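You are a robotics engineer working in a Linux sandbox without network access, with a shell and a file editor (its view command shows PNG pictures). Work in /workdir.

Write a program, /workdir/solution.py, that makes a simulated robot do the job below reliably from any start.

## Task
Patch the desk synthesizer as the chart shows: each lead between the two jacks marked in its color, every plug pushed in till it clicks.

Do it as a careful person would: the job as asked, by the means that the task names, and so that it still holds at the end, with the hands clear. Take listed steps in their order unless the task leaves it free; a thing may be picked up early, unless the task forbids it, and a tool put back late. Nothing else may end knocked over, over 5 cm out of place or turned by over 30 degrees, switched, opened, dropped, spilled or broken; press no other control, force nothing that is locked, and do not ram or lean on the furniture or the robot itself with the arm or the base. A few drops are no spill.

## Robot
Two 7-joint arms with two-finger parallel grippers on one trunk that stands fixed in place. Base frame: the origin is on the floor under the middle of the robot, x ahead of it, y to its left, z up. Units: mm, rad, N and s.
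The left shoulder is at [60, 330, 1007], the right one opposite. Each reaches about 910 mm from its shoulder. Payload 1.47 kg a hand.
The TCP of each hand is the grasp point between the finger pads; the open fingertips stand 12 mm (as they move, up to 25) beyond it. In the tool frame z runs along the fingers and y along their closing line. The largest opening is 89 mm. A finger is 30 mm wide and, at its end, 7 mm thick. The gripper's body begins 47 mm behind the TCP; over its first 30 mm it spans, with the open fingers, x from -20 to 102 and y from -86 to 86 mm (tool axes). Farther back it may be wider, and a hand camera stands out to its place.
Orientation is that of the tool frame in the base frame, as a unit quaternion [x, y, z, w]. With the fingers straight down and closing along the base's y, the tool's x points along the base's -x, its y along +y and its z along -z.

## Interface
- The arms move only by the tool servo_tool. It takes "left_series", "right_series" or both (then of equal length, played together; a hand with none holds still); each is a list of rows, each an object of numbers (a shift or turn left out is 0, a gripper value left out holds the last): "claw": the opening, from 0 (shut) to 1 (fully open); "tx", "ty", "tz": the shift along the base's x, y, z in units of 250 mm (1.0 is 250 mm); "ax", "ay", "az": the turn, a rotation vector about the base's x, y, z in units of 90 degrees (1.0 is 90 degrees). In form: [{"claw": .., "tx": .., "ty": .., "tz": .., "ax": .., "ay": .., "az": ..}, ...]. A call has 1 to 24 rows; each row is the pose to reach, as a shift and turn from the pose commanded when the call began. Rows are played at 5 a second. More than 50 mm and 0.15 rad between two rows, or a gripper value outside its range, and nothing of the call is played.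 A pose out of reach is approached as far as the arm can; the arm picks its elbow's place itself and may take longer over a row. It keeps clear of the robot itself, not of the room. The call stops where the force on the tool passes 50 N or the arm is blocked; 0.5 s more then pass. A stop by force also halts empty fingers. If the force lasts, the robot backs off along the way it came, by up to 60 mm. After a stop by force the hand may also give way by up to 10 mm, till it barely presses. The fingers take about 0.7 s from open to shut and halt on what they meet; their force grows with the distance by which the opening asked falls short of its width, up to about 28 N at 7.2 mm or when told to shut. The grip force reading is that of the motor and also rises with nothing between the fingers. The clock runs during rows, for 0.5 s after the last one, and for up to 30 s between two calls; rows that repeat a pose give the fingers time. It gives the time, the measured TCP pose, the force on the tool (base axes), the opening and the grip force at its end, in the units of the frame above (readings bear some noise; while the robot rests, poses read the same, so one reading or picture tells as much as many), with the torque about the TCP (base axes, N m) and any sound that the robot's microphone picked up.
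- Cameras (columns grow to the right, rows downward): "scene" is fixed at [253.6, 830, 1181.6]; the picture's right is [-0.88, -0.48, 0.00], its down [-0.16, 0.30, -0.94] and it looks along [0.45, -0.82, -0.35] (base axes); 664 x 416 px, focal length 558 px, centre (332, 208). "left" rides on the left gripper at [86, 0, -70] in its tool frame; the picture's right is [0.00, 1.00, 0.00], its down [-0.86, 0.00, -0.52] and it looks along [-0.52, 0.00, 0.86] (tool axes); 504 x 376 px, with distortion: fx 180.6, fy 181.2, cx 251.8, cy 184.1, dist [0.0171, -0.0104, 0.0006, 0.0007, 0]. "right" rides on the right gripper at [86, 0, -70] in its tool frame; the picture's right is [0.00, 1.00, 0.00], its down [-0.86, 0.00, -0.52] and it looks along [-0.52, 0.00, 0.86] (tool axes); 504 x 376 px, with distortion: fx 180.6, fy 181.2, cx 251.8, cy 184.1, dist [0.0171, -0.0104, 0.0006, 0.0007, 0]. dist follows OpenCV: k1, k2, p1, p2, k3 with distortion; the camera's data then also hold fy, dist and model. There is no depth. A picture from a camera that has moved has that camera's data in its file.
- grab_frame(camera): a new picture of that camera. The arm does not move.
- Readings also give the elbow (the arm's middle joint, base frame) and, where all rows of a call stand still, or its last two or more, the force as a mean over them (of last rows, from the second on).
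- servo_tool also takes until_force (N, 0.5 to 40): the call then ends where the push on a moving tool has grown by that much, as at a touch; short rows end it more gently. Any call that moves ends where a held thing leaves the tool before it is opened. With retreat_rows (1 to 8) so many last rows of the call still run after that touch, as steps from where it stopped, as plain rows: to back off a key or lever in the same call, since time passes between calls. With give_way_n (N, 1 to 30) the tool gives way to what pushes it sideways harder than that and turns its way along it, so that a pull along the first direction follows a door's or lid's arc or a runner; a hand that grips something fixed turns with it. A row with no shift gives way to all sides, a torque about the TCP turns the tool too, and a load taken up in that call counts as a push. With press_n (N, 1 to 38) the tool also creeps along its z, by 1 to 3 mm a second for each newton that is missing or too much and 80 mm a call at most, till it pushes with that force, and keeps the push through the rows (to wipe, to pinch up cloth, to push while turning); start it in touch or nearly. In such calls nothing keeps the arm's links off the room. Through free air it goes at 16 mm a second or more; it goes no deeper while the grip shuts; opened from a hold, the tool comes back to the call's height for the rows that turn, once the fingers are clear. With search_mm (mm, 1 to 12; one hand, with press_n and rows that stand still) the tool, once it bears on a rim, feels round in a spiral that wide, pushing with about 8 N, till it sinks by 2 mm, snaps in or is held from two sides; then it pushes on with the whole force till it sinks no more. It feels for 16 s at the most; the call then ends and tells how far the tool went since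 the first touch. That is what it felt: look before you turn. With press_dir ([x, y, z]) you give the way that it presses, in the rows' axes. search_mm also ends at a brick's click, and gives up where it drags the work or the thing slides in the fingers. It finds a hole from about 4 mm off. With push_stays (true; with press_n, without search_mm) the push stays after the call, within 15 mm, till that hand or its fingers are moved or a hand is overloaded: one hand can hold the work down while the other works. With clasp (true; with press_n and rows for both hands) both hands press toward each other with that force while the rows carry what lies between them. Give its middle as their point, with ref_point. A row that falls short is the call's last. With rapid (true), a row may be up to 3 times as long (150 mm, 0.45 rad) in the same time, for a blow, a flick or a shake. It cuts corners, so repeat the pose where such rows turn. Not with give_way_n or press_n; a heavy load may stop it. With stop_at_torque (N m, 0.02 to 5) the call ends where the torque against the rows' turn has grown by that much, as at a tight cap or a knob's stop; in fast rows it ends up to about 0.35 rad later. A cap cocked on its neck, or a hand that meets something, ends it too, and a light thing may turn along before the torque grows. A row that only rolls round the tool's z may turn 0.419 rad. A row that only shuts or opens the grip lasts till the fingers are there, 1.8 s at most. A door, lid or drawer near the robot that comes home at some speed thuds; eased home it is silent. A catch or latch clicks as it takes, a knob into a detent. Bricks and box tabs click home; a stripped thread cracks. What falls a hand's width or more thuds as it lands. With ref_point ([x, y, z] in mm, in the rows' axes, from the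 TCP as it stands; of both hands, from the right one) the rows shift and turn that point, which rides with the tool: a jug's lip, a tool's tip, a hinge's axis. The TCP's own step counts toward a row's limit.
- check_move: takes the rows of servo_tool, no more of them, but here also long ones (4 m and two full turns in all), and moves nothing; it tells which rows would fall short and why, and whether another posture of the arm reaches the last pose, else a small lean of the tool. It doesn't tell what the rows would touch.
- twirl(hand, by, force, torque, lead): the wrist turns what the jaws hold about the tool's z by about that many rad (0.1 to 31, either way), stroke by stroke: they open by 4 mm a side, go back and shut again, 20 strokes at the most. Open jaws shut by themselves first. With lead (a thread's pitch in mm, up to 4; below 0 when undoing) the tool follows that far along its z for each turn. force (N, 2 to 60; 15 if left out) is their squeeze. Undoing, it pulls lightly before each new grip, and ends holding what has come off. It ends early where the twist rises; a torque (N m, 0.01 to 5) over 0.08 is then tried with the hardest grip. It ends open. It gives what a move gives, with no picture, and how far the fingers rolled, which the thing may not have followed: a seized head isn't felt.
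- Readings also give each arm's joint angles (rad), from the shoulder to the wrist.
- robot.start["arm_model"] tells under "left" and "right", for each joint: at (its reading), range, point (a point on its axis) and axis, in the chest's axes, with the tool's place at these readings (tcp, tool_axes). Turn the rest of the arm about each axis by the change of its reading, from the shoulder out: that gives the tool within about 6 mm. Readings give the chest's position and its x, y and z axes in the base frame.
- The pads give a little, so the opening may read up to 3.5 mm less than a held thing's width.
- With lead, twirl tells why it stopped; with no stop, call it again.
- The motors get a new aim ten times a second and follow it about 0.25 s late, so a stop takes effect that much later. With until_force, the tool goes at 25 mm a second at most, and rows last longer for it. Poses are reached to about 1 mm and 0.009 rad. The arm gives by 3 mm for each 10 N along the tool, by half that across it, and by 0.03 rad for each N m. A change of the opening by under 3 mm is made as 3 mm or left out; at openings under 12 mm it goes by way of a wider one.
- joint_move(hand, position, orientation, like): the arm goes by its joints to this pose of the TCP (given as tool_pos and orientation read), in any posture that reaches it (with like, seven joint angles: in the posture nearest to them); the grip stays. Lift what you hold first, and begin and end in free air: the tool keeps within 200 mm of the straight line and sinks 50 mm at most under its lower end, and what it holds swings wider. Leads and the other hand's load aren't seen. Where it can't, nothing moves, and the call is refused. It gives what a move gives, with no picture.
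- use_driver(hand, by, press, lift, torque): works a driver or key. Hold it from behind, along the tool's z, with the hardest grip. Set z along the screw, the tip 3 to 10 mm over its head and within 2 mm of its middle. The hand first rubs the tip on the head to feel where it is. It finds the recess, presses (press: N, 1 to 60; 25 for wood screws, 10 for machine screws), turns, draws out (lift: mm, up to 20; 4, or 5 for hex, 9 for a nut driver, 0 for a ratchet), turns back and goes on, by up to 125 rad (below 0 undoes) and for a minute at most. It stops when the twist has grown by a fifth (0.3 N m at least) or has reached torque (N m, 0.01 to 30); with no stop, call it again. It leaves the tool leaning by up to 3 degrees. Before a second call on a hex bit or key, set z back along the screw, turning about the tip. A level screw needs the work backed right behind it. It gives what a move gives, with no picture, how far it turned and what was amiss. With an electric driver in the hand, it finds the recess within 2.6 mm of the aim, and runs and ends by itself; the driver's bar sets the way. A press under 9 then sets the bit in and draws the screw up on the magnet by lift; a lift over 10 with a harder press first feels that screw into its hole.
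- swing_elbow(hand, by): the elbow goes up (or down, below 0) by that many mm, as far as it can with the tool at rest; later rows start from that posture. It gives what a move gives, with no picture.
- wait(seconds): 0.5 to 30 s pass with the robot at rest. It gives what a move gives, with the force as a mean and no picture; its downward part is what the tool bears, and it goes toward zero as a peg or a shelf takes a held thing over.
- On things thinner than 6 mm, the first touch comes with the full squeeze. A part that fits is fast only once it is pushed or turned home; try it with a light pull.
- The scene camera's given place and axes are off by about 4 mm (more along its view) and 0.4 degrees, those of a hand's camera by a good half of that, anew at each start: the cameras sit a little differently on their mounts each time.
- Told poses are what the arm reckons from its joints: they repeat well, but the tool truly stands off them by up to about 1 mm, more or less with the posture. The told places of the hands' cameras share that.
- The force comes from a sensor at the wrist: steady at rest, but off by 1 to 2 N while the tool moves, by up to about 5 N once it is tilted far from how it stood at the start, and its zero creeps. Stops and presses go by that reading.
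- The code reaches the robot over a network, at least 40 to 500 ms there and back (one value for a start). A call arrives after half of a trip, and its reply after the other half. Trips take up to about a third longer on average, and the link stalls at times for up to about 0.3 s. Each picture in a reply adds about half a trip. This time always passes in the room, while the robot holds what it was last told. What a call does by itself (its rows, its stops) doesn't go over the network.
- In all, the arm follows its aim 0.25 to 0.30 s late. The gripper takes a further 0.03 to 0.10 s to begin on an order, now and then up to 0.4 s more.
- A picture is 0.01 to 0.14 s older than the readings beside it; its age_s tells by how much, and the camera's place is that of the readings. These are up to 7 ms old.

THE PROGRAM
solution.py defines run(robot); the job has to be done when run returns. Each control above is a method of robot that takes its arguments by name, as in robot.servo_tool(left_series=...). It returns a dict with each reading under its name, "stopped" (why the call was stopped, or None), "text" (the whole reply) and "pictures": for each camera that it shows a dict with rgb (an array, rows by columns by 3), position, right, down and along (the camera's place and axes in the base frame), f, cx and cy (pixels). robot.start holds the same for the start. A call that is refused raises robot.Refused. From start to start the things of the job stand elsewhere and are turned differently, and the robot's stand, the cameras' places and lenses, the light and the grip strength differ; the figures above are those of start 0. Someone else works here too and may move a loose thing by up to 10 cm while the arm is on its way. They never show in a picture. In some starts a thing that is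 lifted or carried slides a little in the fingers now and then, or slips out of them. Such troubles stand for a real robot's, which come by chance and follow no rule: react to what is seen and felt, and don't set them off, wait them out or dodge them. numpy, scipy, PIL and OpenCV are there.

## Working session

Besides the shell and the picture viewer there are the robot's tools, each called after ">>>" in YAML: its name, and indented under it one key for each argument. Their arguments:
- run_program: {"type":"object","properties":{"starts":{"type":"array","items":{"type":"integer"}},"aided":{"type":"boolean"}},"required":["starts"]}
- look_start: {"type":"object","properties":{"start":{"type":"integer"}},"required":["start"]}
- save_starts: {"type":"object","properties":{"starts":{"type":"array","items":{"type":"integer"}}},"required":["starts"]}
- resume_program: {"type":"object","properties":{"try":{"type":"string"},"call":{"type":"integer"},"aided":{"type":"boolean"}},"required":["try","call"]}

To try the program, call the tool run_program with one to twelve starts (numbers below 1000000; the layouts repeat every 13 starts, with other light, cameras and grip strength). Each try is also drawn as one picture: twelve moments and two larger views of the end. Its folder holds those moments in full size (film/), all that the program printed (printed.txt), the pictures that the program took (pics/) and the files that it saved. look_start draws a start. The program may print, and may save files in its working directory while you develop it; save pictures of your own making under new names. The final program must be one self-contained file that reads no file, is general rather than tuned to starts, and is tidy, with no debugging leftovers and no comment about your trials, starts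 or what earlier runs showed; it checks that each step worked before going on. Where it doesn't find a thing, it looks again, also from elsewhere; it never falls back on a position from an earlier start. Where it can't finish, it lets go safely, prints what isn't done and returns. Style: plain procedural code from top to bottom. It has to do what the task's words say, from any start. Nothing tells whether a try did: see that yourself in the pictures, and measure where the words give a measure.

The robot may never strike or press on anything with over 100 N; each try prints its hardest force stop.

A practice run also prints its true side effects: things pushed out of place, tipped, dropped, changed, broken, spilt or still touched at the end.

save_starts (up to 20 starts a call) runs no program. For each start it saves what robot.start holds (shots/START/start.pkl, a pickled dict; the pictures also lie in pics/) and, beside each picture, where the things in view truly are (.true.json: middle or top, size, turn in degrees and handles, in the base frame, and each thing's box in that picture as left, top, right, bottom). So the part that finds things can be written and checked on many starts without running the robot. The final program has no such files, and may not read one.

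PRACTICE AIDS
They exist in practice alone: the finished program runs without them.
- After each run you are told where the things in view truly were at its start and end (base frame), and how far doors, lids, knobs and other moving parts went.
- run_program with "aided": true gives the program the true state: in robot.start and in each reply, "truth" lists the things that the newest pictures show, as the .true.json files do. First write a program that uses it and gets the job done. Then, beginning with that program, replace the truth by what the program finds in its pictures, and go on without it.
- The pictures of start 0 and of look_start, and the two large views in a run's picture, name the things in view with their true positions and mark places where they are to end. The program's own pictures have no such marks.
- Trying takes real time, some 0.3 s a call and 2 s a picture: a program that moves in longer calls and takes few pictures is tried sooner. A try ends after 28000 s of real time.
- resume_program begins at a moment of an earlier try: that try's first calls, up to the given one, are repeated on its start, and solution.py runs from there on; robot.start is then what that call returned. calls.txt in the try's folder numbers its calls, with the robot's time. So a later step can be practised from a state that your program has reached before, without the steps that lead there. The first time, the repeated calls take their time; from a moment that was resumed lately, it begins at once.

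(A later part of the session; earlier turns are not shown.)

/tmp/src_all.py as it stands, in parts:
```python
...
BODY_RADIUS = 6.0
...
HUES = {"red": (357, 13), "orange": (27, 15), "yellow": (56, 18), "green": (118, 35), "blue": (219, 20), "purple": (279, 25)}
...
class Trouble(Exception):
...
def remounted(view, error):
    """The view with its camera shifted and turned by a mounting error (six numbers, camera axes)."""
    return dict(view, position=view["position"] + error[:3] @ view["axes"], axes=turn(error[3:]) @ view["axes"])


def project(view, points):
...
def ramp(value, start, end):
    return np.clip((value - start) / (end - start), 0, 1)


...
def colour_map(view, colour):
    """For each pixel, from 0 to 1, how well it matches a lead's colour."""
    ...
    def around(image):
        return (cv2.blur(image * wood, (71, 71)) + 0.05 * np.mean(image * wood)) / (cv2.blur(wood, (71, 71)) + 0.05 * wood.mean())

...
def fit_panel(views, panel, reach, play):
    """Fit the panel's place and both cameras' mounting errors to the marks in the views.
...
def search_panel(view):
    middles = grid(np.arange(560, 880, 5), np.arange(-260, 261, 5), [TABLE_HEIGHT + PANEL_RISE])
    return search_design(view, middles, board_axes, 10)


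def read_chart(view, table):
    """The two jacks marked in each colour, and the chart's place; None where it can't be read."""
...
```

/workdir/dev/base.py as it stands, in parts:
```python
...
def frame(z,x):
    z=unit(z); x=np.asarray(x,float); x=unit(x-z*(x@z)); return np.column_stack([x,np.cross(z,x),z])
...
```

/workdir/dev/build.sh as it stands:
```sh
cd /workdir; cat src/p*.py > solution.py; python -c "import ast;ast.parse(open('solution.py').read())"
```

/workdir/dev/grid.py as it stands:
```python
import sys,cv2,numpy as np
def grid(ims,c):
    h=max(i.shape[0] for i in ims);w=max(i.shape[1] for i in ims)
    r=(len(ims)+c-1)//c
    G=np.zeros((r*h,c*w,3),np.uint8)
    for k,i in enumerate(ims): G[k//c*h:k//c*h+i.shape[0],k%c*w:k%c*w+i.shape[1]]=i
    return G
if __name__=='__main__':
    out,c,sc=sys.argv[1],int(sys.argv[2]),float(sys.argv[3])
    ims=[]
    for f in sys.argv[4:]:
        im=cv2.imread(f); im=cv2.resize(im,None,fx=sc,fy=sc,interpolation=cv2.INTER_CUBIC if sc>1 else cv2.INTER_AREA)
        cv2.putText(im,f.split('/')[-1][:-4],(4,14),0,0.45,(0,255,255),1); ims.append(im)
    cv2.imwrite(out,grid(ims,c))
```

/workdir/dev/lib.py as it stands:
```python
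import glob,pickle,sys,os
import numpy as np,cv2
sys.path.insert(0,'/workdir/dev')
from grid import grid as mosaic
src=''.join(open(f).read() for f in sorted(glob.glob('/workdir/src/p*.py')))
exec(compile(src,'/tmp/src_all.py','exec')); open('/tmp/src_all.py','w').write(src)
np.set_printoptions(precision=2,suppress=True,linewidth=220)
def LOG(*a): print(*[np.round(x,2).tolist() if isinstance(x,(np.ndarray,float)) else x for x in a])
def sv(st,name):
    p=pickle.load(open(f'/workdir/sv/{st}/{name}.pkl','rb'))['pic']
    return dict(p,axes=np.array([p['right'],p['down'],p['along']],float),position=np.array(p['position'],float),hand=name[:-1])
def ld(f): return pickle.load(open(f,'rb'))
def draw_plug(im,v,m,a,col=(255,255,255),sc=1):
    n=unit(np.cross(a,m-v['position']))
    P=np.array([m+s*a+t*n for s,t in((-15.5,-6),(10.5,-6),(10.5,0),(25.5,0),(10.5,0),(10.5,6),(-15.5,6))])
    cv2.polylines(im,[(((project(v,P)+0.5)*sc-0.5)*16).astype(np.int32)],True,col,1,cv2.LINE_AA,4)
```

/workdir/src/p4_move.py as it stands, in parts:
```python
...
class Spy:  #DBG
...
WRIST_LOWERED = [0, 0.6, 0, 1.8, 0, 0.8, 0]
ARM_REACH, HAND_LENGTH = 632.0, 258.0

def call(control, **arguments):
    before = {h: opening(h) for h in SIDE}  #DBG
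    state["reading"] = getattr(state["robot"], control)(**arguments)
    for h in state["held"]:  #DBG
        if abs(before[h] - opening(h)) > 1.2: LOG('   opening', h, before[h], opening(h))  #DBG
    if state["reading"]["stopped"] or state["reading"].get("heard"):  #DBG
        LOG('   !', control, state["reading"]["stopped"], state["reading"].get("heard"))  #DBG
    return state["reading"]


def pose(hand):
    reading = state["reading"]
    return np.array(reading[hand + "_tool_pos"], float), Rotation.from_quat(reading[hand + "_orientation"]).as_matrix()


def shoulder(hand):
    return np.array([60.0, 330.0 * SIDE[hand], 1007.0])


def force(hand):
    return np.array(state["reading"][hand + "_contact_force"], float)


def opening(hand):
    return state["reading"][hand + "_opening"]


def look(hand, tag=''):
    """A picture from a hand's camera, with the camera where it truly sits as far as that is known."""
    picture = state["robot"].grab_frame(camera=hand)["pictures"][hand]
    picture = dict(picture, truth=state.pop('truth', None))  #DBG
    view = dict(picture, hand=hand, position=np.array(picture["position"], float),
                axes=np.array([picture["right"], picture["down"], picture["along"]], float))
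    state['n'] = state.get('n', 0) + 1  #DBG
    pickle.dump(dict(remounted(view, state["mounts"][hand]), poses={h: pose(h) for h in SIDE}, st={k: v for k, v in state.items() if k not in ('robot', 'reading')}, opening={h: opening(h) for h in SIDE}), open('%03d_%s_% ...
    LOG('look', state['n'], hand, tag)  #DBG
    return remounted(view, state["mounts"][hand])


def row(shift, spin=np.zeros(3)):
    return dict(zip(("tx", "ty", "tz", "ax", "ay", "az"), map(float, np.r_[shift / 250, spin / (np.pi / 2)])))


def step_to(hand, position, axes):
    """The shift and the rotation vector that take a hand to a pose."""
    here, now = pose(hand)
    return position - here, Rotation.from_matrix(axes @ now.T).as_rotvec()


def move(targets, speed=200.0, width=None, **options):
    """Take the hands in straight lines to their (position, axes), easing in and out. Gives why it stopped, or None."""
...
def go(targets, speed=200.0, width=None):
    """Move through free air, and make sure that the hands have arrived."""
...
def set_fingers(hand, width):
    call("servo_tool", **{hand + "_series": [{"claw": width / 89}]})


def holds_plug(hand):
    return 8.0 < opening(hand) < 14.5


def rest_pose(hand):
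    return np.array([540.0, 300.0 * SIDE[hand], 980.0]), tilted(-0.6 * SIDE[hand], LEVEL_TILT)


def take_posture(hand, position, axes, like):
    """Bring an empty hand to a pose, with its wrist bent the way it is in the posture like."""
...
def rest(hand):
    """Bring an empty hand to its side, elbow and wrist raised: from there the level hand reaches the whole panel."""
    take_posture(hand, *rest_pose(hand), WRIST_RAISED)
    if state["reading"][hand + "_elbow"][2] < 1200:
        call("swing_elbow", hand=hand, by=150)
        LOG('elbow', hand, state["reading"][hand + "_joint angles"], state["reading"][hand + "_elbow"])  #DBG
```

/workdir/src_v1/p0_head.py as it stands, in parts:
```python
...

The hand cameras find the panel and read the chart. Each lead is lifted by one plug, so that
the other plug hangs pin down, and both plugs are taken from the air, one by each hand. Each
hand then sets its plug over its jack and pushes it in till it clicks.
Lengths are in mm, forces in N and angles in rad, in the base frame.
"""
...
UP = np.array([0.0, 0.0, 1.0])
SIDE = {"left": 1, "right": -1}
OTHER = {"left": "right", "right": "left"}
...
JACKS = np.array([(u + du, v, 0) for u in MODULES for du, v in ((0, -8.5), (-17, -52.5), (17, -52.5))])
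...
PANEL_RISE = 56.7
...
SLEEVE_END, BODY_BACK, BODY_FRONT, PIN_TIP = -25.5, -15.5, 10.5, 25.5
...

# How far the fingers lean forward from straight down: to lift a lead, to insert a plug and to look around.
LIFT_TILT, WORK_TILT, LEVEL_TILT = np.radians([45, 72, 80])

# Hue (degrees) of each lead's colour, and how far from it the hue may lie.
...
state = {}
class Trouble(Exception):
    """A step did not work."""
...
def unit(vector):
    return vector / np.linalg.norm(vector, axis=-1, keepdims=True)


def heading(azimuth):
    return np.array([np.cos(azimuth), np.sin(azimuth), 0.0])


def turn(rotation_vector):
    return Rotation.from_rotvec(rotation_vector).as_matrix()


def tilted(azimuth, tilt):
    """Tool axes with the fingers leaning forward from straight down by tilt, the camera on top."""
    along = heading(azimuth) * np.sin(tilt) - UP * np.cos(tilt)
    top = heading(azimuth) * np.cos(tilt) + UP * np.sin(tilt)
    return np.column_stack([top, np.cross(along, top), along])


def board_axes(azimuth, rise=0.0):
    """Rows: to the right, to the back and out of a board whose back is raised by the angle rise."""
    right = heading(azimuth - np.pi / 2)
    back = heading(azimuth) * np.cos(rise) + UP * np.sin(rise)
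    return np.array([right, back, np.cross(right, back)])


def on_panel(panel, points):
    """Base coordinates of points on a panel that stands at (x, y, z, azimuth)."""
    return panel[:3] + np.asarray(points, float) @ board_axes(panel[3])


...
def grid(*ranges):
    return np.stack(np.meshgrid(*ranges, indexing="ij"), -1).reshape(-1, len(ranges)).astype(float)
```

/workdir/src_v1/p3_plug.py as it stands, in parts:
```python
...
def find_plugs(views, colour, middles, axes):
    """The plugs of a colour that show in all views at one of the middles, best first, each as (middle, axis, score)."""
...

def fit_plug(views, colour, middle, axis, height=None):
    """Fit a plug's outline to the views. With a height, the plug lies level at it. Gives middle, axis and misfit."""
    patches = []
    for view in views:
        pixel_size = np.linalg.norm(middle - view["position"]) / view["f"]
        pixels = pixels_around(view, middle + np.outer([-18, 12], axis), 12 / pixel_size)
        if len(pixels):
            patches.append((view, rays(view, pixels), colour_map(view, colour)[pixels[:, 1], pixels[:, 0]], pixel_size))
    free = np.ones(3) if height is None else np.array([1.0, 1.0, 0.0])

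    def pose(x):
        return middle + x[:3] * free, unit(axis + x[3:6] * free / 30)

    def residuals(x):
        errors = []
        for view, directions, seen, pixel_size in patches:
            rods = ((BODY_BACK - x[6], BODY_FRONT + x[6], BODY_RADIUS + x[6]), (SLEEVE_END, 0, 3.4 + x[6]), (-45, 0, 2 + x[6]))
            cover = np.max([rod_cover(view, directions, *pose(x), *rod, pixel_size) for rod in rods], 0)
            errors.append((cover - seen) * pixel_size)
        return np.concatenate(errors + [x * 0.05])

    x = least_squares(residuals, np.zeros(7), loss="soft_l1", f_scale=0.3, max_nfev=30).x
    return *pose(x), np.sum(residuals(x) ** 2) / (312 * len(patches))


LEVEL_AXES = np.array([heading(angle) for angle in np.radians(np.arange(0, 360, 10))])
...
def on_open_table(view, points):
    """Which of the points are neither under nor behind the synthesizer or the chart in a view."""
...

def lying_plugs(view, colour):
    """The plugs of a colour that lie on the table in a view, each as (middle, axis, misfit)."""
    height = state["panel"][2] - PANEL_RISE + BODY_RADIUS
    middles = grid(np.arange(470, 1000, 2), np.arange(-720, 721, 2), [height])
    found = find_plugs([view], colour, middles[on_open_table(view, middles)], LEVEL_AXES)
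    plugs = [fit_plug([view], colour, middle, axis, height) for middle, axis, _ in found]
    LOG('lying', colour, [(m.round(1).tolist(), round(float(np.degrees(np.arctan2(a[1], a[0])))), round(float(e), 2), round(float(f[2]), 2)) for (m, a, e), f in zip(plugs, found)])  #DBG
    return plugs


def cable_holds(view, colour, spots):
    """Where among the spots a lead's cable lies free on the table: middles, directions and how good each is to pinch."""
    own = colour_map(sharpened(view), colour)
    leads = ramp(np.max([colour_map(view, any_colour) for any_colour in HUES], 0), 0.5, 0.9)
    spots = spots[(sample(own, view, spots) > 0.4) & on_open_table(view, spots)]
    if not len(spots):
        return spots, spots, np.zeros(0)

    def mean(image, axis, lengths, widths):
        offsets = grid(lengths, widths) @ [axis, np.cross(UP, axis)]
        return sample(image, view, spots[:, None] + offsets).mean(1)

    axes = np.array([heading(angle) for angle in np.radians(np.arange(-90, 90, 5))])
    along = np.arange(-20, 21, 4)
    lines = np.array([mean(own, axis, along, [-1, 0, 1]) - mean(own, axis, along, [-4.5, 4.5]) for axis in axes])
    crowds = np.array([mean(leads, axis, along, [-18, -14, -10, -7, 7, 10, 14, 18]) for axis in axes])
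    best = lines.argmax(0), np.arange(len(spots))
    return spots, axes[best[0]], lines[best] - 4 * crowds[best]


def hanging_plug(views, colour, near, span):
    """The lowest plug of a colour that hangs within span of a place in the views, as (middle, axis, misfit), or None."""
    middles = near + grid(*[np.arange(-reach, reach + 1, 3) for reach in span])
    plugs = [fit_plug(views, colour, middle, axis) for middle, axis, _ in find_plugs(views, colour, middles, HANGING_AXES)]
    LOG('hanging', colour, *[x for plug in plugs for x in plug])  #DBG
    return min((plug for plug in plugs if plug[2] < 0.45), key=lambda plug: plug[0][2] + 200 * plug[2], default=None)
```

```bash
cd /workdir && python - <<'E'
import re
def sub(f,a,b):
    s=open(f).read(); assert s.count(a)==1,(f,a,s.count(a)); open(f,'w').write(s.replace(a,b))
sub('src/p0_head.py','''The hand cameras find the panel and read the chart. Each lead is lifted by one plug, so that
the other plug hangs pin down, and both plugs are taken from the air, one by each hand. Each
hand then sets its plug over its jack and pushes it in till it clicks.
''','''The hand cameras find the panel and read the chart. For each lead the nearer hand, the holder,
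pinches the cable and lifts it, so that both plugs hang pin down. The other hand takes one plug
after the other from the air and pushes it into its jack till it clicks. The holder keeps the
cable up meanwhile and then leans its arch back, away from the jacks that are still open.
''')
sub('src/p0_head.py','''# How far the fingers lean forward from straight down: to lift a lead, to insert a plug and to look around.
LIFT_TILT, WORK_TILT, LEVEL_TILT = np.radians([45, 72, 80])
''','''# How far the fingers lean forward from straight down: to insert a plug and to look around.
WORK_TILT, LEVEL_TILT = np.radians([72, 80])
''')
sub('src/p3_plug.py','''    return *pose(x), np.sum(residuals(x) ** 2) / (312 * len(patches))
''','''    # Colour that is missing inside the outline counts in full; colour around it may be a cable behind the plug.
    errors = residuals(x)[:-7]
    return *pose(x), np.sum(errors ** 2 * np.where(errors > 0, 1, 0.3)) / (312 * len(patches))
''')
sub('src/p3_plug.py','''plug[2] < 0.45), key=lambda plug: plug[0][2] + 200 * plug[2], default=None)''','''plug[2] < 0.2), key=lambda plug: plug[0][2] + 400 * plug[2], default=None)''')
s=open('src/p4_move.py').read()
a=s.index('def call(control'); b=s.index('def pose(hand)')
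s=s[:a]+'''def call(control, **arguments):
    """Use one of the robot's controls and keep its readings."""
    before = {h: opening(h) for h in SIDE}  #DBG
    try:
        state["reading"] = getattr(state["robot"], control)(**arguments)
    except state["robot"].Refused as refusal:
        raise Trouble(f"the robot refused {control}: {refusal}") from refusal
    state["clicked"] |= any(sound in str(state["reading"].get("heard")) for sound in ("snap", "click"))
    for h in SIDE:  #DBG
        if control == 'servo_tool' and 1 < before[h] < 14 and 'claw' not in str(arguments.get(h + '_series')) and abs(before[h] - opening(h)) > 1.5: LOG('   opening', h, before[h], opening(h))  #DBG
    if state["reading"]["stopped"] or state["reading"].get("heard"):  #DBG
        LOG('   !', control, str(state["reading"]["stopped"])[:90], state["reading"].get("heard"))  #DBG
    return state["reading"]


'''+s[b:]
s=s.replace('''def rest_pose(hand):''','''def holds_cable(hand):
    return 1.2 < opening(hand) < 5.0


def rest_pose(hand):''')
open('src/p4_move.py','w').write(s.rstrip('\n')+'\n\n\n')
E
cat > src/p5_job.py <<'E'
# ---------------------------------------------------------------- finding the things

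def look_at_table(hand, outward=350.0, height=950.0):
    take_posture(hand, np.array([620.0, outward * SIDE[hand], height]), tilted(0, np.radians(35)), WRIST_LOWERED)
    set_fingers(hand, 89)
    state["tables"][hand] = look(hand, 'table')
    return state["tables"][hand]


def find_panel(hand, play):
    """The panel's place, from the first viewpoint that shows its design and enough of its marks."""
    for outward, swing, tilt in ((60, 25, 62), (190, 30, 68), (-60, 35, 68), (300, 40, 72)):
        go({hand: (np.array([560.0, outward * SIDE[hand], 940.0]), tilted(np.radians(-swing * SIDE[hand]), np.radians(tilt)))}, width=89)
        view = look(hand, 'panel')
        panel = search_panel(view)
        if panel is not None:
            panel, _, count = fit_panel([view], panel, 10, play)
            if count >= 9:
                return panel
    raise Trouble("the synthesizer is not to be seen")


def survey():
    """Find the panel, learn how the cameras sit on their mounts, and give the jacks of each colour on the chart."""
    for hand in SIDE:
        look_at_table(hand)
        rest(hand)
    for _ in range(3):
        panel, views = find_panel("left", 1.0), []
        for hand, side in SIDE.items():
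            for outward, back, up, swing, tilt in ((0, -20, 90, -25, 55), (110, -20, 50, 10, 55), (-50, -80, 55, -35, 75),
                                                   (70, -70, 45, -15, 72), (50, -60, 115, -10, 85)):
                go({hand: (on_panel(panel, [-side * outward, back, up]), tilted(panel[3] + np.radians(side * swing), np.radians(tilt)))})
                views.append(look(hand, 'sv'))
            rest(hand)
        state["panel"], errors, count = fit_panel(views, panel, 8, 1.0)
        LOG('survey', count)  #DBG
        for view in views[::-1] if count >= 100 else []:
            reading = read_chart(remounted(view, errors[view["hand"]]), table_height())
            if reading:
                patch, state["chart"] = reading
                state["mounts"] = errors
                return patch
    raise Trouble("the panel and the chart could not be made out")


def table_height():
    return state["panel"][2] - PANEL_RISE


def gap_to_case(points):
    """How far the points lie from the synthesizer, seen from above."""
    flat = (points - state["panel"][:3]) @ board_axes(state["panel"][3])[:2].T
    return np.linalg.norm(np.maximum(abs(flat) - [189, 87], 0), axis=-1)


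def choose_hold(view, colour, missed):
    """The best place to pinch a lead: in reach, free, a third of its length from a plug, and not one that was missed."""
    plugs = np.array([plug[0] for plug in lying_plugs(view, colour)])
    spots, directions, merits = cable_holds(view, colour, grid(np.arange(490, 900, 2), np.arange(-720, 721, 2), [table_height() + 2]))
    if not len(plugs) or not np.any(merits > 0.3):
        return {"merit": -np.inf}
    under_case = gap_to_case(spots[merits > 0.3]).min() < 14
    outward = spots + 60 * UP - shoulder(view["hand"])
    directions = directions * np.sign(np.sum(directions * outward, 1))[:, None]
    tilts = np.full(len(spots), 2.0)
    for tilt in np.radians(np.arange(40, 3, -4)):
        wrists = outward + (HAND_LENGTH + 25) * (np.cos(tilt) * UP - np.sin(tilt) * directions)
        tilts[np.linalg.norm(wrists, axis=1) < ARM_REACH] = tilt
    to_plugs = np.linalg.norm(spots[:, None] - plugs, axis=2)
    merits = merits - 2 * ramp(abs(to_plugs.min(1) - 135), 5, 70) - 2 * ramp(gap_to_case(spots), 50, 20) - tilts ** 2
    for spot in missed:
        merits = merits - 0.7 * (np.linalg.norm(spots - spot, axis=1) < 15)
    best = merits.argmax()
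    ahead = np.sign((plugs[to_plugs[best].argmin()] - spots[best]) @ directions[best])
    LOG('hold', view['hand'], colour, merits[best], to_plugs[best], gap_to_case(spots[best]), np.degrees(tilts[best]), ahead, under_case, spots[best], directions[best])  #DBG
    return {"merit": merits[best], "spot": spots[best], "direction": directions[best], "tilt": tilts[best],
            "ahead": ahead, "under case": under_case}


def find_hold(colour, missed):
    """The hand that can pinch a lead, and where. Each hand looks from several places if need be."""
    for hand in sorted(SIDE, key=lambda hand: -choose_hold(state["tables"][hand], colour, missed)["merit"]):
        for outward, height, least in ((350, 950, -0.4), (480, 950, -0.8), (200, 1030, -0.8), (380, 1000, -2)):
            hold = choose_hold(look_at_table(hand, outward, height), colour, missed)
            if hold["merit"] > least:
                return hand, hold
        rest(hand)
    raise Trouble("the lead is not to be seen on the table")


def watching_pose(place, azimuth, distance):
    """The pose from which a hand's camera sees a place, with the TCP that far from it."""
    return place - distance * heading(azimuth) + (10 + 0.25 * distance) * UP, tilted(azimuth, LEVEL_TILT)


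def watch(hand, place, azimuth, distance, tag=''):
    go({hand: watching_pose(place, azimuth, distance)}, width=70)
    return look(hand, tag)


def find_hanging(hand, colour, place, span, azimuth):
    """Middle and axis of the lowest plug that hangs within span of a place, once it is still."""
    for attempt in range(4):
        views = [watch(hand, place, azimuth + swing + attempt % 2 * np.sign(azimuth) / 6, 115, 'far_' + colour) for swing in (0.3, -0.3)]
        plug = hanging_plug(views, colour, place, span)
        if plug:
            views = [watch(hand, plug[0], azimuth + swing, 65, 'close_' + colour) for swing in (-0.4, 0.4, 0)]
            plug = hanging_plug(views, colour, plug[0], (24, 24, 15))
            if plug and plug[2] < 0.1 + 0.02 * attempt:
                return plug[:2]
        call("wait", seconds=2)
    raise Trouble("no hanging plug is to be seen")


# ---------------------------------------------------------------- holding the cable

# Where a pinched cable lies in the tool frame.
PINCH = np.array([-5.0, 0.0, 22.0])


def pinch_point(hand):
    position, axes = pose(hand)
    return position + axes @ PINCH


def pinching_pose(spot, direction, tilt):
    """The pose in which the fingertips stand on the table on both sides of a cable."""
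    axes = tilted(np.arctan2(direction[1], direction[0]), tilt)
    return np.append(spot[:2], table_height()) - 5 * direction - axes @ [-15, 0, 25], axes


def holding_pose(lead, point):
    """The pose in which the holder has its cable at a point, with the shorter end toward the other hand."""
    side = SIDE[lead["holder"]]
    for tilt in np.radians(np.arange(30, 76, 3)):
        along = tilted(np.radians(-30 * side), tilt)[:, 2]
        if np.linalg.norm(point - shoulder(lead["holder"]) - (HAND_LENGTH + PINCH[2]) * along) < ARM_REACH - 10:
            break
    across = lead["ahead"] * unit(np.cross(along, heading(np.radians(-80 * side))))
    axes = np.column_stack([np.cross(across, along), across, along])
    return point - axes @ PINCH, axes


def pinch(hand, colour, hold):
    """Shut the fingertips on a cable that lies on the table. Tells whether they have it."""
    spot, direction = hold["spot"], hold["direction"]
    position, axes = pinching_pose(spot, direction, hold["tilt"])
    go({hand: (position + 110 * UP, axes)}, width=24)
    go({hand: (position + 30 * UP, axes)})
    spots, directions, merits = cable_holds(look(hand, 'near_' + colour), colour, spot + grid(np.arange(-12, 13), np.arange(-12, 13), [0]))
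    if not np.any(merits > 0):
        return False
    best = np.argmax(merits - abs((spots - spot) @ direction) / 100)
    LOG('near', spots[best], directions[best], merits[best])  #DBG
    position, axes = pinching_pose(spots[best], directions[best] * np.sign(directions[best] @ direction), hold["tilt"])
    go({hand: (position + 7 * UP, axes)}, width=16)
    for _ in range(3):
        move({hand: (position - 4 * UP, axes)}, until_force=2.5)
        LOG('touch', pose(hand)[0] - position, force(hand))  #DBG
        if pose(hand)[0][2] < position[2] + 1.8:
            set_fingers(hand, 0)
            break
    LOG('picked', opening(hand))  #DBG
    return holds_cable(hand)


def lift_lead(lead):
    """Take a lead off the table by its cable, so that its plugs hang over the panel's front."""
    hand, hold = find_hold(lead["colour"], lead["missed"])
    if not pinch(hand, lead["colour"], hold):
        lead["missed"].append(hold["spot"])
        set_fingers(hand, 16)
        go({hand: (pose(hand)[0] + 130 * UP, pose(hand)[1])})
        raise Trouble("the fingers missed the cable")
    lead.update(holder=hand, ahead=hold["ahead"])
    position, axes = pose(hand)
    go({hand: (position + 45 * UP, axes)}, speed=100)
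    if hold["under case"]:
        # Drawn out sideways, a cable that runs under the case does not drag it along.
        go({hand: (position + 60 * UP + [0, 180 * SIDE[hand], 0], axes)}, speed=80)
    LOG('raised', opening(hand), force(hand))  #DBG
    outward = max(pose(hand)[0][1] * SIDE[hand], state["panel"][1] * SIDE[hand] + 270)
    for x, y, z in ((620, outward, 1000), (620, outward, 1240), (650, 30, 1240)):
        go({hand: holding_pose(lead, np.array([x, y * SIDE[hand], z], float))}, speed=160)
        if not holds_cable(hand):
            raise Trouble("the cable has slipped out")
        if z == 1240 and x == 620: look(hand, 'up_' + lead['colour'])  #DBG
    LOG('lifted', opening(hand), force(hand), state["reading"][hand + "_joint angles"])  #DBG


def over_panel(right, back, up):
    """A direction given in the panel's axes."""
    return unit(np.array([right, back, up], float) @ board_axes(state["panel"][3]))


def sleeve_top(jack):
    return on_panel(state["panel"], JACKS[jack] + (BODY_FRONT - SLEEVE_END) * UP)


def support_pose(lead, sleeve, way):
    """The holder's pose that keeps the cable up from a plug's sleeve, as nearly along way as the seated end allows."""
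    point = sleeve + lead["legs"][-1] * way
    if len(lead["legs"]) == 2:
        seated = sleeve_top(lead["seated"][0])
        for share in np.linspace(0, 1, 41):
            point = sleeve + lead["legs"][1] * unit((1 - share) * way + share * unit(seated - sleeve))
            if np.linalg.norm(point - seated) < lead["legs"][0]:
                break
    return holding_pose(lead, point)


def lean_back(lead):
    """Lean the arch of a plugged lead toward the panel's back, and let it go."""
    hand = lead["holder"]
    if holds_cable(hand):
        go({hand: support_pose(lead, sleeve_top(lead["seated"][1]), over_panel(-0.3 * SIDE[hand], 1, 0.45))}, speed=100)
    release_cable(lead)


def release_cable(lead):
    """Open the holder and bring it up and to its side."""
    hand, lead["holder"] = lead["holder"], None
    set_fingers(hand, 30)
    position, axes = pose(hand)
    clear = np.append(position[:2] - 100 * axes[:2, 2], max(position[2] + 40, 1020))
    go({hand: (clear, axes)}, speed=150)
    go({hand: (np.array([620.0, 350.0 * SIDE[hand], 1020.0]), tilted(0, np.radians(35)))})


def put_down(hand):
    """Lay the lead that hangs from a hand on the table at that hand's side, and open the fingers."""
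    position, axes = pose(hand)
    y = state["panel"][1] + 330 * SIDE[hand]
    for place in ([position[0], position[1], 1200], [620, y, 1200], [690, y, 1000], [560, y, table_height() + 55]):
        go({hand: (np.array(place, float), axes)}, speed=130)
    set_fingers(hand, 30)


# ---------------------------------------------------------------- inserting a plug

# Where a plug's middle is held for inserting it: ahead of the TCP and below it.
GRIP_AHEAD, GRIP_BELOW = 10.0, 15.0
PIN_LENGTH = PIN_TIP - BODY_FRONT


def catching_pose(middle, axis, azimuth):
    """The pose in which the fingers take a hanging plug, level enough for the camera to pass its cable."""
    lean = np.cross(-UP, axis)
    leaning = turn(lean * np.arcsin(np.linalg.norm(lean)) / max(np.linalg.norm(lean), 1e-9))
    tilt = WORK_TILT + np.clip(-axis @ heading(azimuth), 0, 0.1)
    return middle + leaning @ (GRIP_BELOW * UP - GRIP_AHEAD * heading(azimuth)), leaning @ tilted(azimuth, tilt)


def catch(lead):
    """Take the next plug of the held lead from the air, and note how long its end of the cable is."""
    holder, hand = lead["holder"], OTHER[lead["holder"]]
    azimuth = -0.7 * SIDE[hand]
    if lead["seated"]:
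        first, length = lead["seated"][0], lead["legs"][0]
        offset = np.array([-15 * SIDE[hand], -85 - JACKS[first, 1]])
        point = sleeve_top(first) + length * over_panel(*offset, np.sqrt(length ** 2 - offset @ offset))
        place, span = point + [0, 35 * SIDE[hand], length - 315], (60, 60, 45)
    else:
        point = np.array([650.0, 30.0 * SIDE[holder], 1240.0])
        place, span = point - 220 * UP, (80, 80, 57)
    go({holder: holding_pose(lead, point), hand: watching_pose(place, azimuth + 0.3, 115)}, speed=140)
    middle, axis = find_hanging(hand, lead["colour"], place, span, azimuth)
    position, axes = catching_pose(middle, axis, azimuth)
    go({hand: (position - 45 * heading(azimuth), axes)}, width=30)
    go({hand: (position, axes)}, speed=100)
    set_fingers(hand, 0)
    position, axes = pose(hand)
    LOG('caught', opening(hand), (middle - position) @ axes, axis @ axes, 'from pinch', middle - pinch_point(holder), axis)  #DBG
    if not holds_plug(hand):
        raise Trouble("the fingers missed the plug")
    state["held"][hand] = (middle - position) @ axes * [1, 0, 1], unit(axis @ axes * [1, 0, 1])
    lead["legs"][len(lead["seated"]):] = [np.linalg.norm(middle + SLEEVE_END * axis - pinch_point(holder)) - 5]
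    LOG('legs', np.array(lead['legs']))  #DBG


def plug_pose(hand, tip, azimuth):
    """The pose in which a hand holds its plug upright with the pin's tip at a place."""
    middle, axis = state["held"][hand]
    axes = tilted(azimuth, np.arctan2(-axis[0], axis[2]))
    return tip + PIN_TIP * UP - axes @ middle, axes


def work_azimuth(hand, jack):
    """The way in which a hand points at a jack: as nearly from the front as the arm reaches."""
    for inward in np.radians([15, 20, 25, 30, 35]):
        azimuth = state["panel"][3] / 2 - SIDE[hand] * inward
        wrist = on_panel(state["panel"], JACKS[jack] + 26 * UP) - (HAND_LENGTH + GRIP_AHEAD) * tilted(azimuth, WORK_TILT)[:, 2]
        if np.linalg.norm(wrist - shoulder(hand)) < ARM_REACH - 15:
            break
    return azimuth


def carry(lead, tip, azimuth, follow=0.0):
    """Bring the held plug's tip to a place. The holder comes along and stands ready for the plug to sink by follow."""
    holder, hand = lead["holder"], OTHER[lead["holder"]]
    way = over_panel(0.3 * SIDE[hand], 0.2, 1) if lead["seated"] else over_panel(0.1 * SIDE[hand], 0.12, 1)
    go({hand: plug_pose(hand, tip, azimuth), holder: support_pose(lead, tip + (PIN_TIP - SLEEVE_END - follow) * UP, way)}, speed=140)
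    if not holds_plug(hand):
        raise Trouble("the plug has slipped out")


def aim(lead, jack, azimuth):
    """Bring the held plug just over a jack. Gives the jack's place as the same hand's camera sees it from there."""
    hand, panel = OTHER[lead["holder"]], state["panel"]
    hole = on_panel(panel, JACKS[jack])
    carry(lead, on_panel(panel, [JACKS[jack, 0], -90, max(pose(hand)[0][2] - hole[2] - 140, 65)]), azimuth)
    views = []
    for height, follow in ((50, 0), (12, 12 + PIN_LENGTH)):
        carry(lead, hole + height * UP, azimuth, follow)
        views.append(look(hand, ('above_' if height > 20 else 'hover_') + lead['colour']))
        seen, _, count = fit_panel(views, panel, 7, 0.2)
        LOG('hole' if height < 20 else 'above', on_panel(seen, JACKS[jack]) - hole, count)  #DBG
        if count < 5 or np.linalg.norm(on_panel(seen, JACKS[jack]) - hole) > 6:
            raise Trouble("the synthesizer is not where it was")
    return on_panel(seen, JACKS[jack])


def push(hand, free, limit, lowest):
    """Push straight down, giving way to side forces, till a click, a force limit or a lowest height of the TCP."""
    axes = pose(hand)[1]
    for _ in range(16):
        load = force(hand) - free
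        if state["clicked"] or load[2] > limit or pose(hand)[0][2] < lowest:
            break
        shift, spin = np.array([0.2 * load[0], 0.2 * load[1], -3.5]), step_to(hand, pose(hand)[0], axes)[1]
        call("servo_tool", **{hand + "_series": [row(shift / 2, spin / 2), row(shift, spin)]})
        LOG('push', pose(hand)[0] - state['seat'], force(hand) - free)  #DBG


def ease(hand, free):
    """Give way till the hand barely presses."""
    for _ in range(5):
        load = force(hand) - free
        if np.linalg.norm(load) < 4:
            break
        call("servo_tool", **{hand + "_series": [row(load * [0.2, 0.2, 0.5])]})


def enter(hand, hole, azimuth, free):
    """Lower the pin into its hole, feeling for it if it lands on the rim. Tells whether it is in."""
    rim = plug_pose(hand, hole, azimuth)[0][2]
    move({hand: plug_pose(hand, hole - 8 * UP, azimuth)}, speed=20, until_force=6)
    LOG('down', pose(hand)[0] - state['seat'], force(hand) - free)  #DBG
    touch = pose(hand)[0][2]

    def inside():
        return state["clicked"] or pose(hand)[0][2] < max(rim - 7.5, min(rim - 3, touch - 2.3))

    if touch < rim - 2:
        push(hand, free, 8, rim - 8)
    if not inside():
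        ease(hand, free)
        call("servo_tool", **{hand + "_series": [{}] * 10}, press_n=9, search_mm=5, press_dir=[0, 0, -1])
        LOG('search', pose(hand)[0] - state['seat'], force(hand) - free)  #DBG
    return inside()


def insert(lead, jack):
    """Push the held plug into a jack till it clicks, and draw the hand back."""
    hand = OTHER[lead["holder"]]
    azimuth = work_azimuth(hand, jack)
    hole = aim(lead, jack, azimuth)
    for _ in range(2):
        move({hand: plug_pose(hand, hole + 3 * UP, azimuth)})
    call("wait", seconds=0.5)
    free, state["clicked"] = force(hand), False
    seat, axes = plug_pose(hand, hole - PIN_LENGTH * UP, azimuth)
    state['seat'] = seat  #DBG
    if not enter(hand, hole, azimuth, free):
        ease(hand, free)
        carry(lead, hole + 50 * UP, azimuth)
        raise Trouble("the pin did not find its hole")
    push(hand, free, 25, seat[2] - 4)
    ease(hand, free)
    if not state["clicked"]:
        # Shut on the sleeve, the fingers bear on the body's shoulder and cannot slide along the plug.
        set_fingers(hand, 20)
        go({hand: (np.append(pose(hand)[0][:2], seat[2] + 27), axes)}, speed=80)
        set_fingers(hand, 0)
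        LOG('shoulder', opening(hand))  #DBG
        push(hand, free, 40, seat[2] + 12)
        ease(hand, free)
    lead["seated"].append(jack)
    if not state["clicked"]:
        state["unclicked"].append((lead["colour"], jack))
    del state["held"][hand]
    set_fingers(hand, 20)
    position = pose(hand)[0]
    go({hand: (position - 45 * heading(azimuth) + 8 * UP, axes)}, speed=100)
    go({hand: (position - 110 * heading(azimuth) + 70 * UP, axes)})


# ---------------------------------------------------------------- the job

def recover(lead):
    """After a step that failed: free the working hand, and make sure of the panel's place."""
    if lead["holder"] is None:
        return
    holder, hand = lead["holder"], OTHER[lead["holder"]]
    state["held"].clear()
    if not holds_cable(holder):
        release_cable(lead)
        if holds_plug(hand) and not lead["seated"]:
            put_down(hand)
    set_fingers(hand, 30)
    position, axes = pose(hand)
    go({hand: (position - 70 * unit(axes[:, 2] * [1, 1, 0]) + 30 * UP, axes)}, speed=120)
    rest(hand)
    state["panel"] = find_panel(hand, 0.2)


def patch_lead(colour, jacks):
    """Put both plugs of a lead into their jacks, the one on the holder's side first. Gives the jacks that got a plug."""
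    lead = {"colour": colour, "holder": None, "seated": [], "legs": [], "missed": []}
    state['lead'] = lead  #DBG
    for attempt in range(7):
        try:
            if lead["holder"] is None:
                lift_lead(lead)
                rest(OTHER[lead["holder"]])
            for jack in jacks[::SIDE[lead["holder"]]]:
                if jack not in lead["seated"]:
                    catch(lead)
                    insert(lead, jack)
            hand = OTHER[lead["holder"]]
            lean_back(lead)
            look(hand, 'end_' + colour)  #DBG
            rest(hand)
            break
        except Trouble as trouble:
            print(f"{colour} lead: {trouble}")
            LOG('TROUBLE', colour, str(trouble), opening('left'), opening('right'))  #DBG
            look('left', 'trouble'); look('right', 'trouble')  #DBG
            recover(lead)
    return lead["seated"]


def next_colour(patch):
    """The lead to do next. A module's back jack has to be filled before its front jacks, which hide it from the hand."""
    def rank(colour):
        backs = {jack // 3 for other in patch if other != colour for jack in patch[other] if jack % 3 == 0}
        blocking = any(jack // 3 in backs for jack in patch[colour])
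        return blocking, all(jack % 3 for jack in patch[colour]), np.ptp(JACKS[patch[colour], 0])

    return min(patch, key=rank)


def run(robot):
    state.update(robot=robot, reading=robot.start, mounts={hand: np.zeros(6) for hand in SIDE},
                 tables={}, held={}, clicked=False, unclicked=[])
    state["robot"] = Spy(robot)  #DBG
    try:
        patch = survey()
        while patch:
            colour = next_colour(patch)
            patch_lead(colour, patch.pop(colour))
    except Trouble as trouble:
        LOG('TROUBLE fatal', str(trouble))  #DBG
        print(trouble)
    print(state["unclicked"])
E
sed -i "s/st={k: v for k, v in state.items() if k not in ('robot', 'reading')}/st={k: v for k, v in state.items() if k not in ('robot', 'reading', 'tables')}/" src/p4_move.py
cat > dev/t3.py <<'E'
exec(open('/workdir/dev/lib.py').read())
cal=ld('v/cal.pkl')
def LOG(*a): pass
import time
for st in range(13):
    state['panel'],mounts=cal[st][:2]
    state['chart']=read_chart(remounted(sv(st,'right5'),mounts['right']),740)[1]
    t=time.time()
    for h in SIDE:
        v=sv(st,h+'0')
        H={c:choose_hold(v,c,[]) for c in ('green','orange','red','blue','yellow','purple')}
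        print(st,h[0],' '.join(f"{c[0]}:{x['merit']:5.2f}"+('U' if x.get('under case') else ' ')+('-' if x.get('ahead',1)<0 else ' ') for c,x in H.items()),end=' | ')
    print(round((time.time()-t)/12,1))
patch={'red':[1,9],'orange':[7,13],'yellow':[11,12],'green':[5,6],'blue':[0,4],'purple':[8,10]}
while patch: c=next_colour(patch); print(c,end=' '); patch.pop(c)
E
sh dev/build.sh; python dev/t3.py
```

```text
0 l g: 0.96   o: 0.79   r: 0.94   b: -inf   y: -inf   p: -inf   | 0 r g: -inf   o:-0.21   r: -inf   b: 0.83   y: 0.77   p: 0.98   | 0.3
1 l g: 0.37U  o: 0.67   r: 0.91   b: -inf   y: -inf   p: -inf   | 1 r g: -inf   o: -inf   r: -inf   b: 0.94   y: 0.56   p: 0.96   | 0.4
2 l g: 0.45   o: 0.73   r: 0.85   b: -inf   y: -inf   p: -inf   | 2 r g: -inf   o: 0.22   r: -inf   b: 0.91   y: 0.87   p: 0.94   | 0.4
3 l g: 0.45U  o: 0.68U  r: 0.89   b: -inf   y: -inf   p: -inf   | 3 r g: -inf   o: -inf   r: -inf   b: 0.13   y: 0.59   p: 0.96   | 0.3
4 l g: 0.98   o: 0.38   r: 0.10   b: -inf   y: -inf   p: -inf   | 4 r g: -inf   o: 0.19 - r: -inf   b: 0.71   y: 0.85   p: 0.88   | 0.4
5 l g: 0.92   o: 0.38   r: 0.89   b: -inf   y: -inf   p: -inf   | 5 r g: -inf   o: -inf   r: -inf   b: 0.91   y: 0.61   p: 0.75   | 0.4
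6 l g: 0.24U  o: 0.65   r: 0.90   b: -inf   y: -inf   p: -inf   | 6 r g: -inf   o:-0.45 - r: -inf   b: 0.93   y: 0.21   p: 0.98   | 0.4
7 l g: 0.71   o: 0.67   r: 0.37   b: -inf   y: -inf   p: -inf   | 7 r g: -inf   o: -inf   r: -inf   b: 0.14   y: 0.70   p: 0.97   | 0.4
8 l g:-0.22U  o: 0.63   r:-0.19   b: -inf   y: -inf   p: -inf   | 8 r g: -inf   o: -inf   r:-5.50   b: 0.76   y: 0.65   p: 0.57   | 0.4
9 l g: 0.79U  o: 0.74   r: 0.96   b: -inf   y: -inf   p: -inf   | 9 r g: -inf   o: -inf   r: -inf   b: 0.89   y: 0.54   p: 0.97   | 0.3
10 l g: 0.66U  o: 0.65   r: 0.71   b: -inf   y: -inf   p: -inf   | 10 r g: -inf   o: -inf   r: -inf   b: 0.91   y: 0.42   p: 0.93   | 0.3
11 l g: 0.88U  o: 0.63   r: 0.93   b: -inf   y: -inf   p: -inf   | 11 r g: -inf   o: 0.00   r: -inf   b: 0.62   y: 0.56   p: 0.93   | 0.4
12 l g: 0.93U  o: 0.74   r: 0.82   b: -inf   y: -inf   p: -inf   | 12 r g: -inf   o: -inf   r: -inf   b: 0.92   y: 0.54   p: 0.74   | 0.3
green blue red yellow purple orange 
```

```bash
cd /workdir && cat > dev/t6.py <<'E'
exec(open('/workdir/dev/lib.py').read())
cal=ld('v/cal.pkl'); ims=[]
L=LOG
for st in range(13):
    state['panel'],mounts=cal[st][:2]
    LOG=lambda *a:None
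    state['chart']=read_chart(remounted(sv(st,'right5'),mounts['right']),740)[1]
    LOG=lambda *a: print(st,h,a[1],[(x[0][:2],x[2],x[3]) for x in a[2]]) if a[0]=='lying' and a[2] and (a[1]=='orange' or max(x[2] for x in a[2])>0.2) else None
    for h in SIDE:
        v=sv(st,h+'0')
        for c in HUES:
            x=choose_hold(v,c,[])
            if h=='right' and c in('orange','red') and x['merit']>-9:
                im=v['rgb'][:,:,::-1].copy(); cv2.circle(im,tuple(project(v,x['spot']).astype(int).tolist()),6,(255,255,255),1)
                ims+=[im[60:330,100:400],np.dstack([(colour_map(v,c)*255).astype(np.uint8)]*3)[60:330,100:400]]
cv2.imwrite('v/a.png',mosaic(ims,6))
E
python dev/t6.py
```

```text
0 left orange [([703.4, 396.8], 0.03, 0.96), ([716.6, 359.0], 0.06, 0.88)]
0 right orange [([667.8, -277.8], 0.13, 0.52), ([902.1, 184.9], 0.11, 0.5)]
1 left orange [([713.8, 510.6], 0.03, 0.98), ([728.2, 472.5], 0.03, 0.97)]
2 left orange [([590.5, 319.0], 0.04, 0.99), ([606.7, 355.4], 0.03, 0.98)]
2 right orange [([587.4, -319.7], 0.15, 0.71), ([583.2, -358.3], 0.14, 0.69)]
3 left orange [([688.5, 505.6], 0.05, 0.99), ([697.1, 461.9], 0.05, 0.95)]
4 left orange [([855.6, 350.3], 0.04, 0.93), ([842.4, 388.5], 0.04, 0.92)]
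4 right orange [([705.2, -321.5], 0.16, 0.68), ([623.1, -296.0], 0.17, 0.63)]
5 left orange [([662.6, 336.3], 0.03, 0.99), ([694.2, 298.1], 0.03, 0.99)]
6 left orange [([707.2, 378.1], 0.04, 0.98), ([725.1, 412.9], 0.04, 0.97)]
6 right orange [([594.2, -155.1], 0.03, 0.5)]
7 left orange [([708.0, 398.4], 0.03, 0.99), ([732.8, 367.0], 0.03, 0.98)]
7 left yellow [([787.8, 224.7], 0.3, 0.54), ([785.0, 268.2], 0.35, 0.47)]
7 right orange [([958.0, 182.2], 0.09, 0.63), ([948.3, 166.1], 0.09, 0.54)]
8 left orange [([829.7, 272.4], 0.04, 0.94), ([851.5, 305.8], 0.04, 0.93)]
8 right orange [([701.4, -366.2], 0.21, 0.53), ([818.7, 161.1], 0.14, 0.48)]
9 left orange [([864.9, 258.7], 0.11, 0.79), ([868.6, 217.9], 0.12, 0.79)]
10 left orange [([738.7, 423.7], 0.05, 0.98), ([733.0, 463.6], 0.04, 0.98)]
11 left orange [([615.2, 288.6], 0.03, 0.97), ([611.7, 327.9], 0.04, 0.96)]
11 right orange [([668.8, -451.3], 0.12, 0.46)]
11 right green [([764.4, 134.2], 0.21, 0.53)]
12 left orange [([607.1, 307.8], 0.03, 0.93), ([618.2, 346.4], 0.03, 0.91)]
12 right blue [([682.3, -519.2], 0.08, 0.93), ([703.3, -484.5], 0.33, 0.8)]
```

View /workdir/v/a.png

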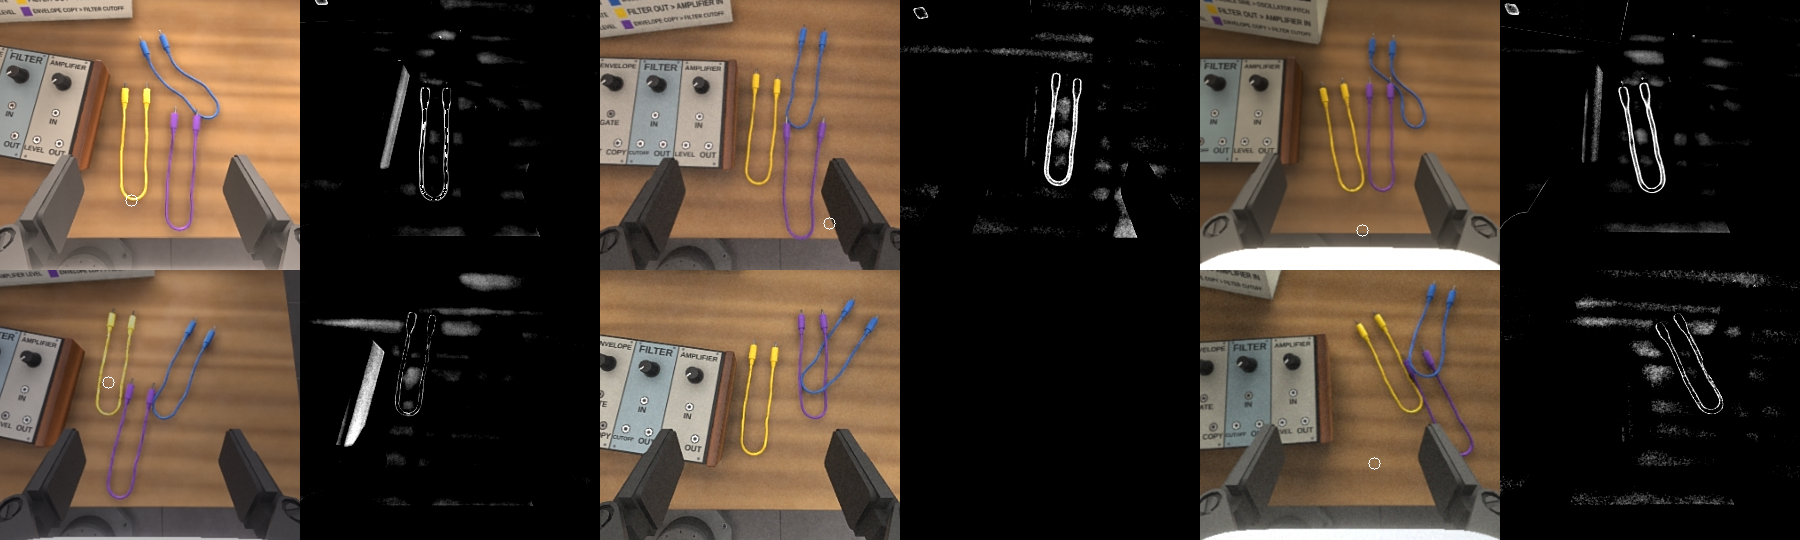

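```bash
cd /workdir && python - <<'E'
def sub(f,a,b):
    s=open(f).read(); assert s.count(a)==1,(f,a,s.count(a)); open(f,'w').write(s.replace(a,b))
s=open('src/p3_plug.py').read()
a=s.index('def lying_plugs'); b=s.index('def cable_holds')
s=s[:a]+'''def lying_plugs(view, colour):
    """The plugs of a colour that lie on the table in a view, best first, each as (middle, axis, score)."""
    middles = grid(np.arange(470, 1000, 2), np.arange(-720, 721, 2), [table_height() + BODY_RADIUS])
    plugs = find_plugs([view], colour, middles[on_open_table(view, middles)], LEVEL_AXES)
    LOG('lying', colour, [(m.round(1).tolist(), round(float(e), 2)) for m, a, e in plugs])  #DBG
    return [plug for plug in plugs if plug[2] > max(0.6, plugs[0][2] - 0.25)]


'''+s[b:]
open('src/p3_plug.py','w').write(s)
f='src/p3_plug.py'
sub(f,'''def fit_plug(views, colour, middle, axis, height=None):
    """Fit a plug's outline to the views. With a height, the plug lies level at it. Gives middle, axis and misfit."""''','''def fit_plug(views, colour, middle, axis):
    """Fit a plug's outline to the views. Gives its middle, its axis and the misfit."""''')
sub(f,'''    free = np.ones(3) if height is None else np.array([1.0, 1.0, 0.0])
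''','')
sub(f,'middle + x[:3] * free, unit(axis + x[3:6] * free / 30)','middle + x[:3], unit(axis + x[3:6] / 30)')
f='src/p5_job.py'
sub(f,'''    plugs = np.array([plug[0] for plug in lying_plugs(view, colour)])
''','''    found = lying_plugs(view, colour)
    plugs = np.array([plug[0] for plug in found])
''')
sub(f,'''    return {"merit": merits[best], "spot"''','''    return {"merit": merits[best] + 3 * min(found[0][2] - 0.85, 0), "spot"''')
sub(f,'push(hand, free, 25, seat[2] - 4)','push(hand, free, 25 if lead["colour"] != "blue" else 5, seat[2] - 4)')
E
sh dev/build.sh; python dev/t3.py
```

```text
0 l g: 0.96   o: 0.79   r: 0.94   b: -inf   y: -inf   p: -inf   | 0 r g: -inf   o: -inf   r: -inf   b: 0.83   y: 0.77   p: 0.98   | 0.4
1 l g: 0.38U  o: 0.67   r: 0.91   b: -inf   y: -inf   p: -inf   | 1 r g: -inf   o: -inf   r: -inf   b: 0.94   y: 0.56   p: 0.96   | 0.4
2 l g: 0.48   o: 0.70   r: 0.85   b: -inf   y: -inf   p: -inf   | 2 r g: -inf   o:-0.23   r: -inf   b: 0.91   y: 0.88   p: 0.94   | 0.3
3 l g: 0.45U  o: 0.68U  r: 0.89   b: -inf   y: -inf   p: -inf   | 3 r g: -inf   o: -inf   r: -inf   b: 0.09   y: 0.59   p: 0.96   | 0.3
4 l g: 0.97   o: 0.38   r: 0.19   b: -inf   y: -inf   p: -inf   | 4 r g: -inf   o:-0.28 - r: -inf   b: 0.75   y: 0.85   p: 0.88   | 0.3
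5 l g: 0.93   o: 0.40   r: 0.92   b: -inf   y: -inf   p: -inf   | 5 r g: -inf   o: -inf   r: -inf   b: 0.91   y: 0.61   p: 0.75   | 0.3
6 l g: 0.24U  o: 0.65   r: 0.90   b: -inf   y: -inf   p: -inf   | 6 r g: -inf   o: -inf   r: -inf   b: 0.93   y: 0.23   p: 0.97   | 0.3
7 l g: 0.71   o: 0.67   r: 0.37   b: -inf   y: -inf   p: -inf   | 7 r g: -inf   o: -inf   r: -inf   b: 0.13   y: 0.68   p: 0.97   | 0.3
8 l g:-0.22U  o: 0.63   r:-0.18   b: -inf   y: -inf   p: -inf   | 8 r g: -inf   o: -inf   r:-5.50   b: 0.76   y: 0.65   p: 0.57   | 0.4
9 l g: 0.83U  o: 0.56   r: 0.96   b: -inf   y: -inf   p: -inf   | 9 r g: -inf   o: -inf   r: -inf   b: 0.86   y: 0.54   p: 0.98   | 0.3
10 l g: 0.71U  o: 0.65   r: 0.68   b: -inf   y: -inf   p: -inf   | 10 r g: -inf   o: -inf   r: -inf   b: 0.91   y: 0.37   p: 0.93   | 0.3
11 l g: 0.91U  o: 0.56 - r: 0.93   b: -inf   y: -inf   p: -inf   | 11 r g: -inf   o: -inf   r: -inf   b: 0.76   y: 0.56   p: 0.93   | 0.4
12 l g: 0.93U  o: 0.74   r: 0.82   b: -inf   y: -inf   p: -inf   | 12 r g: -inf   o: -inf   r: -inf   b: 0.89   y: 0.54   p: 0.74   | 0.3
green blue red yellow purple orange 
```

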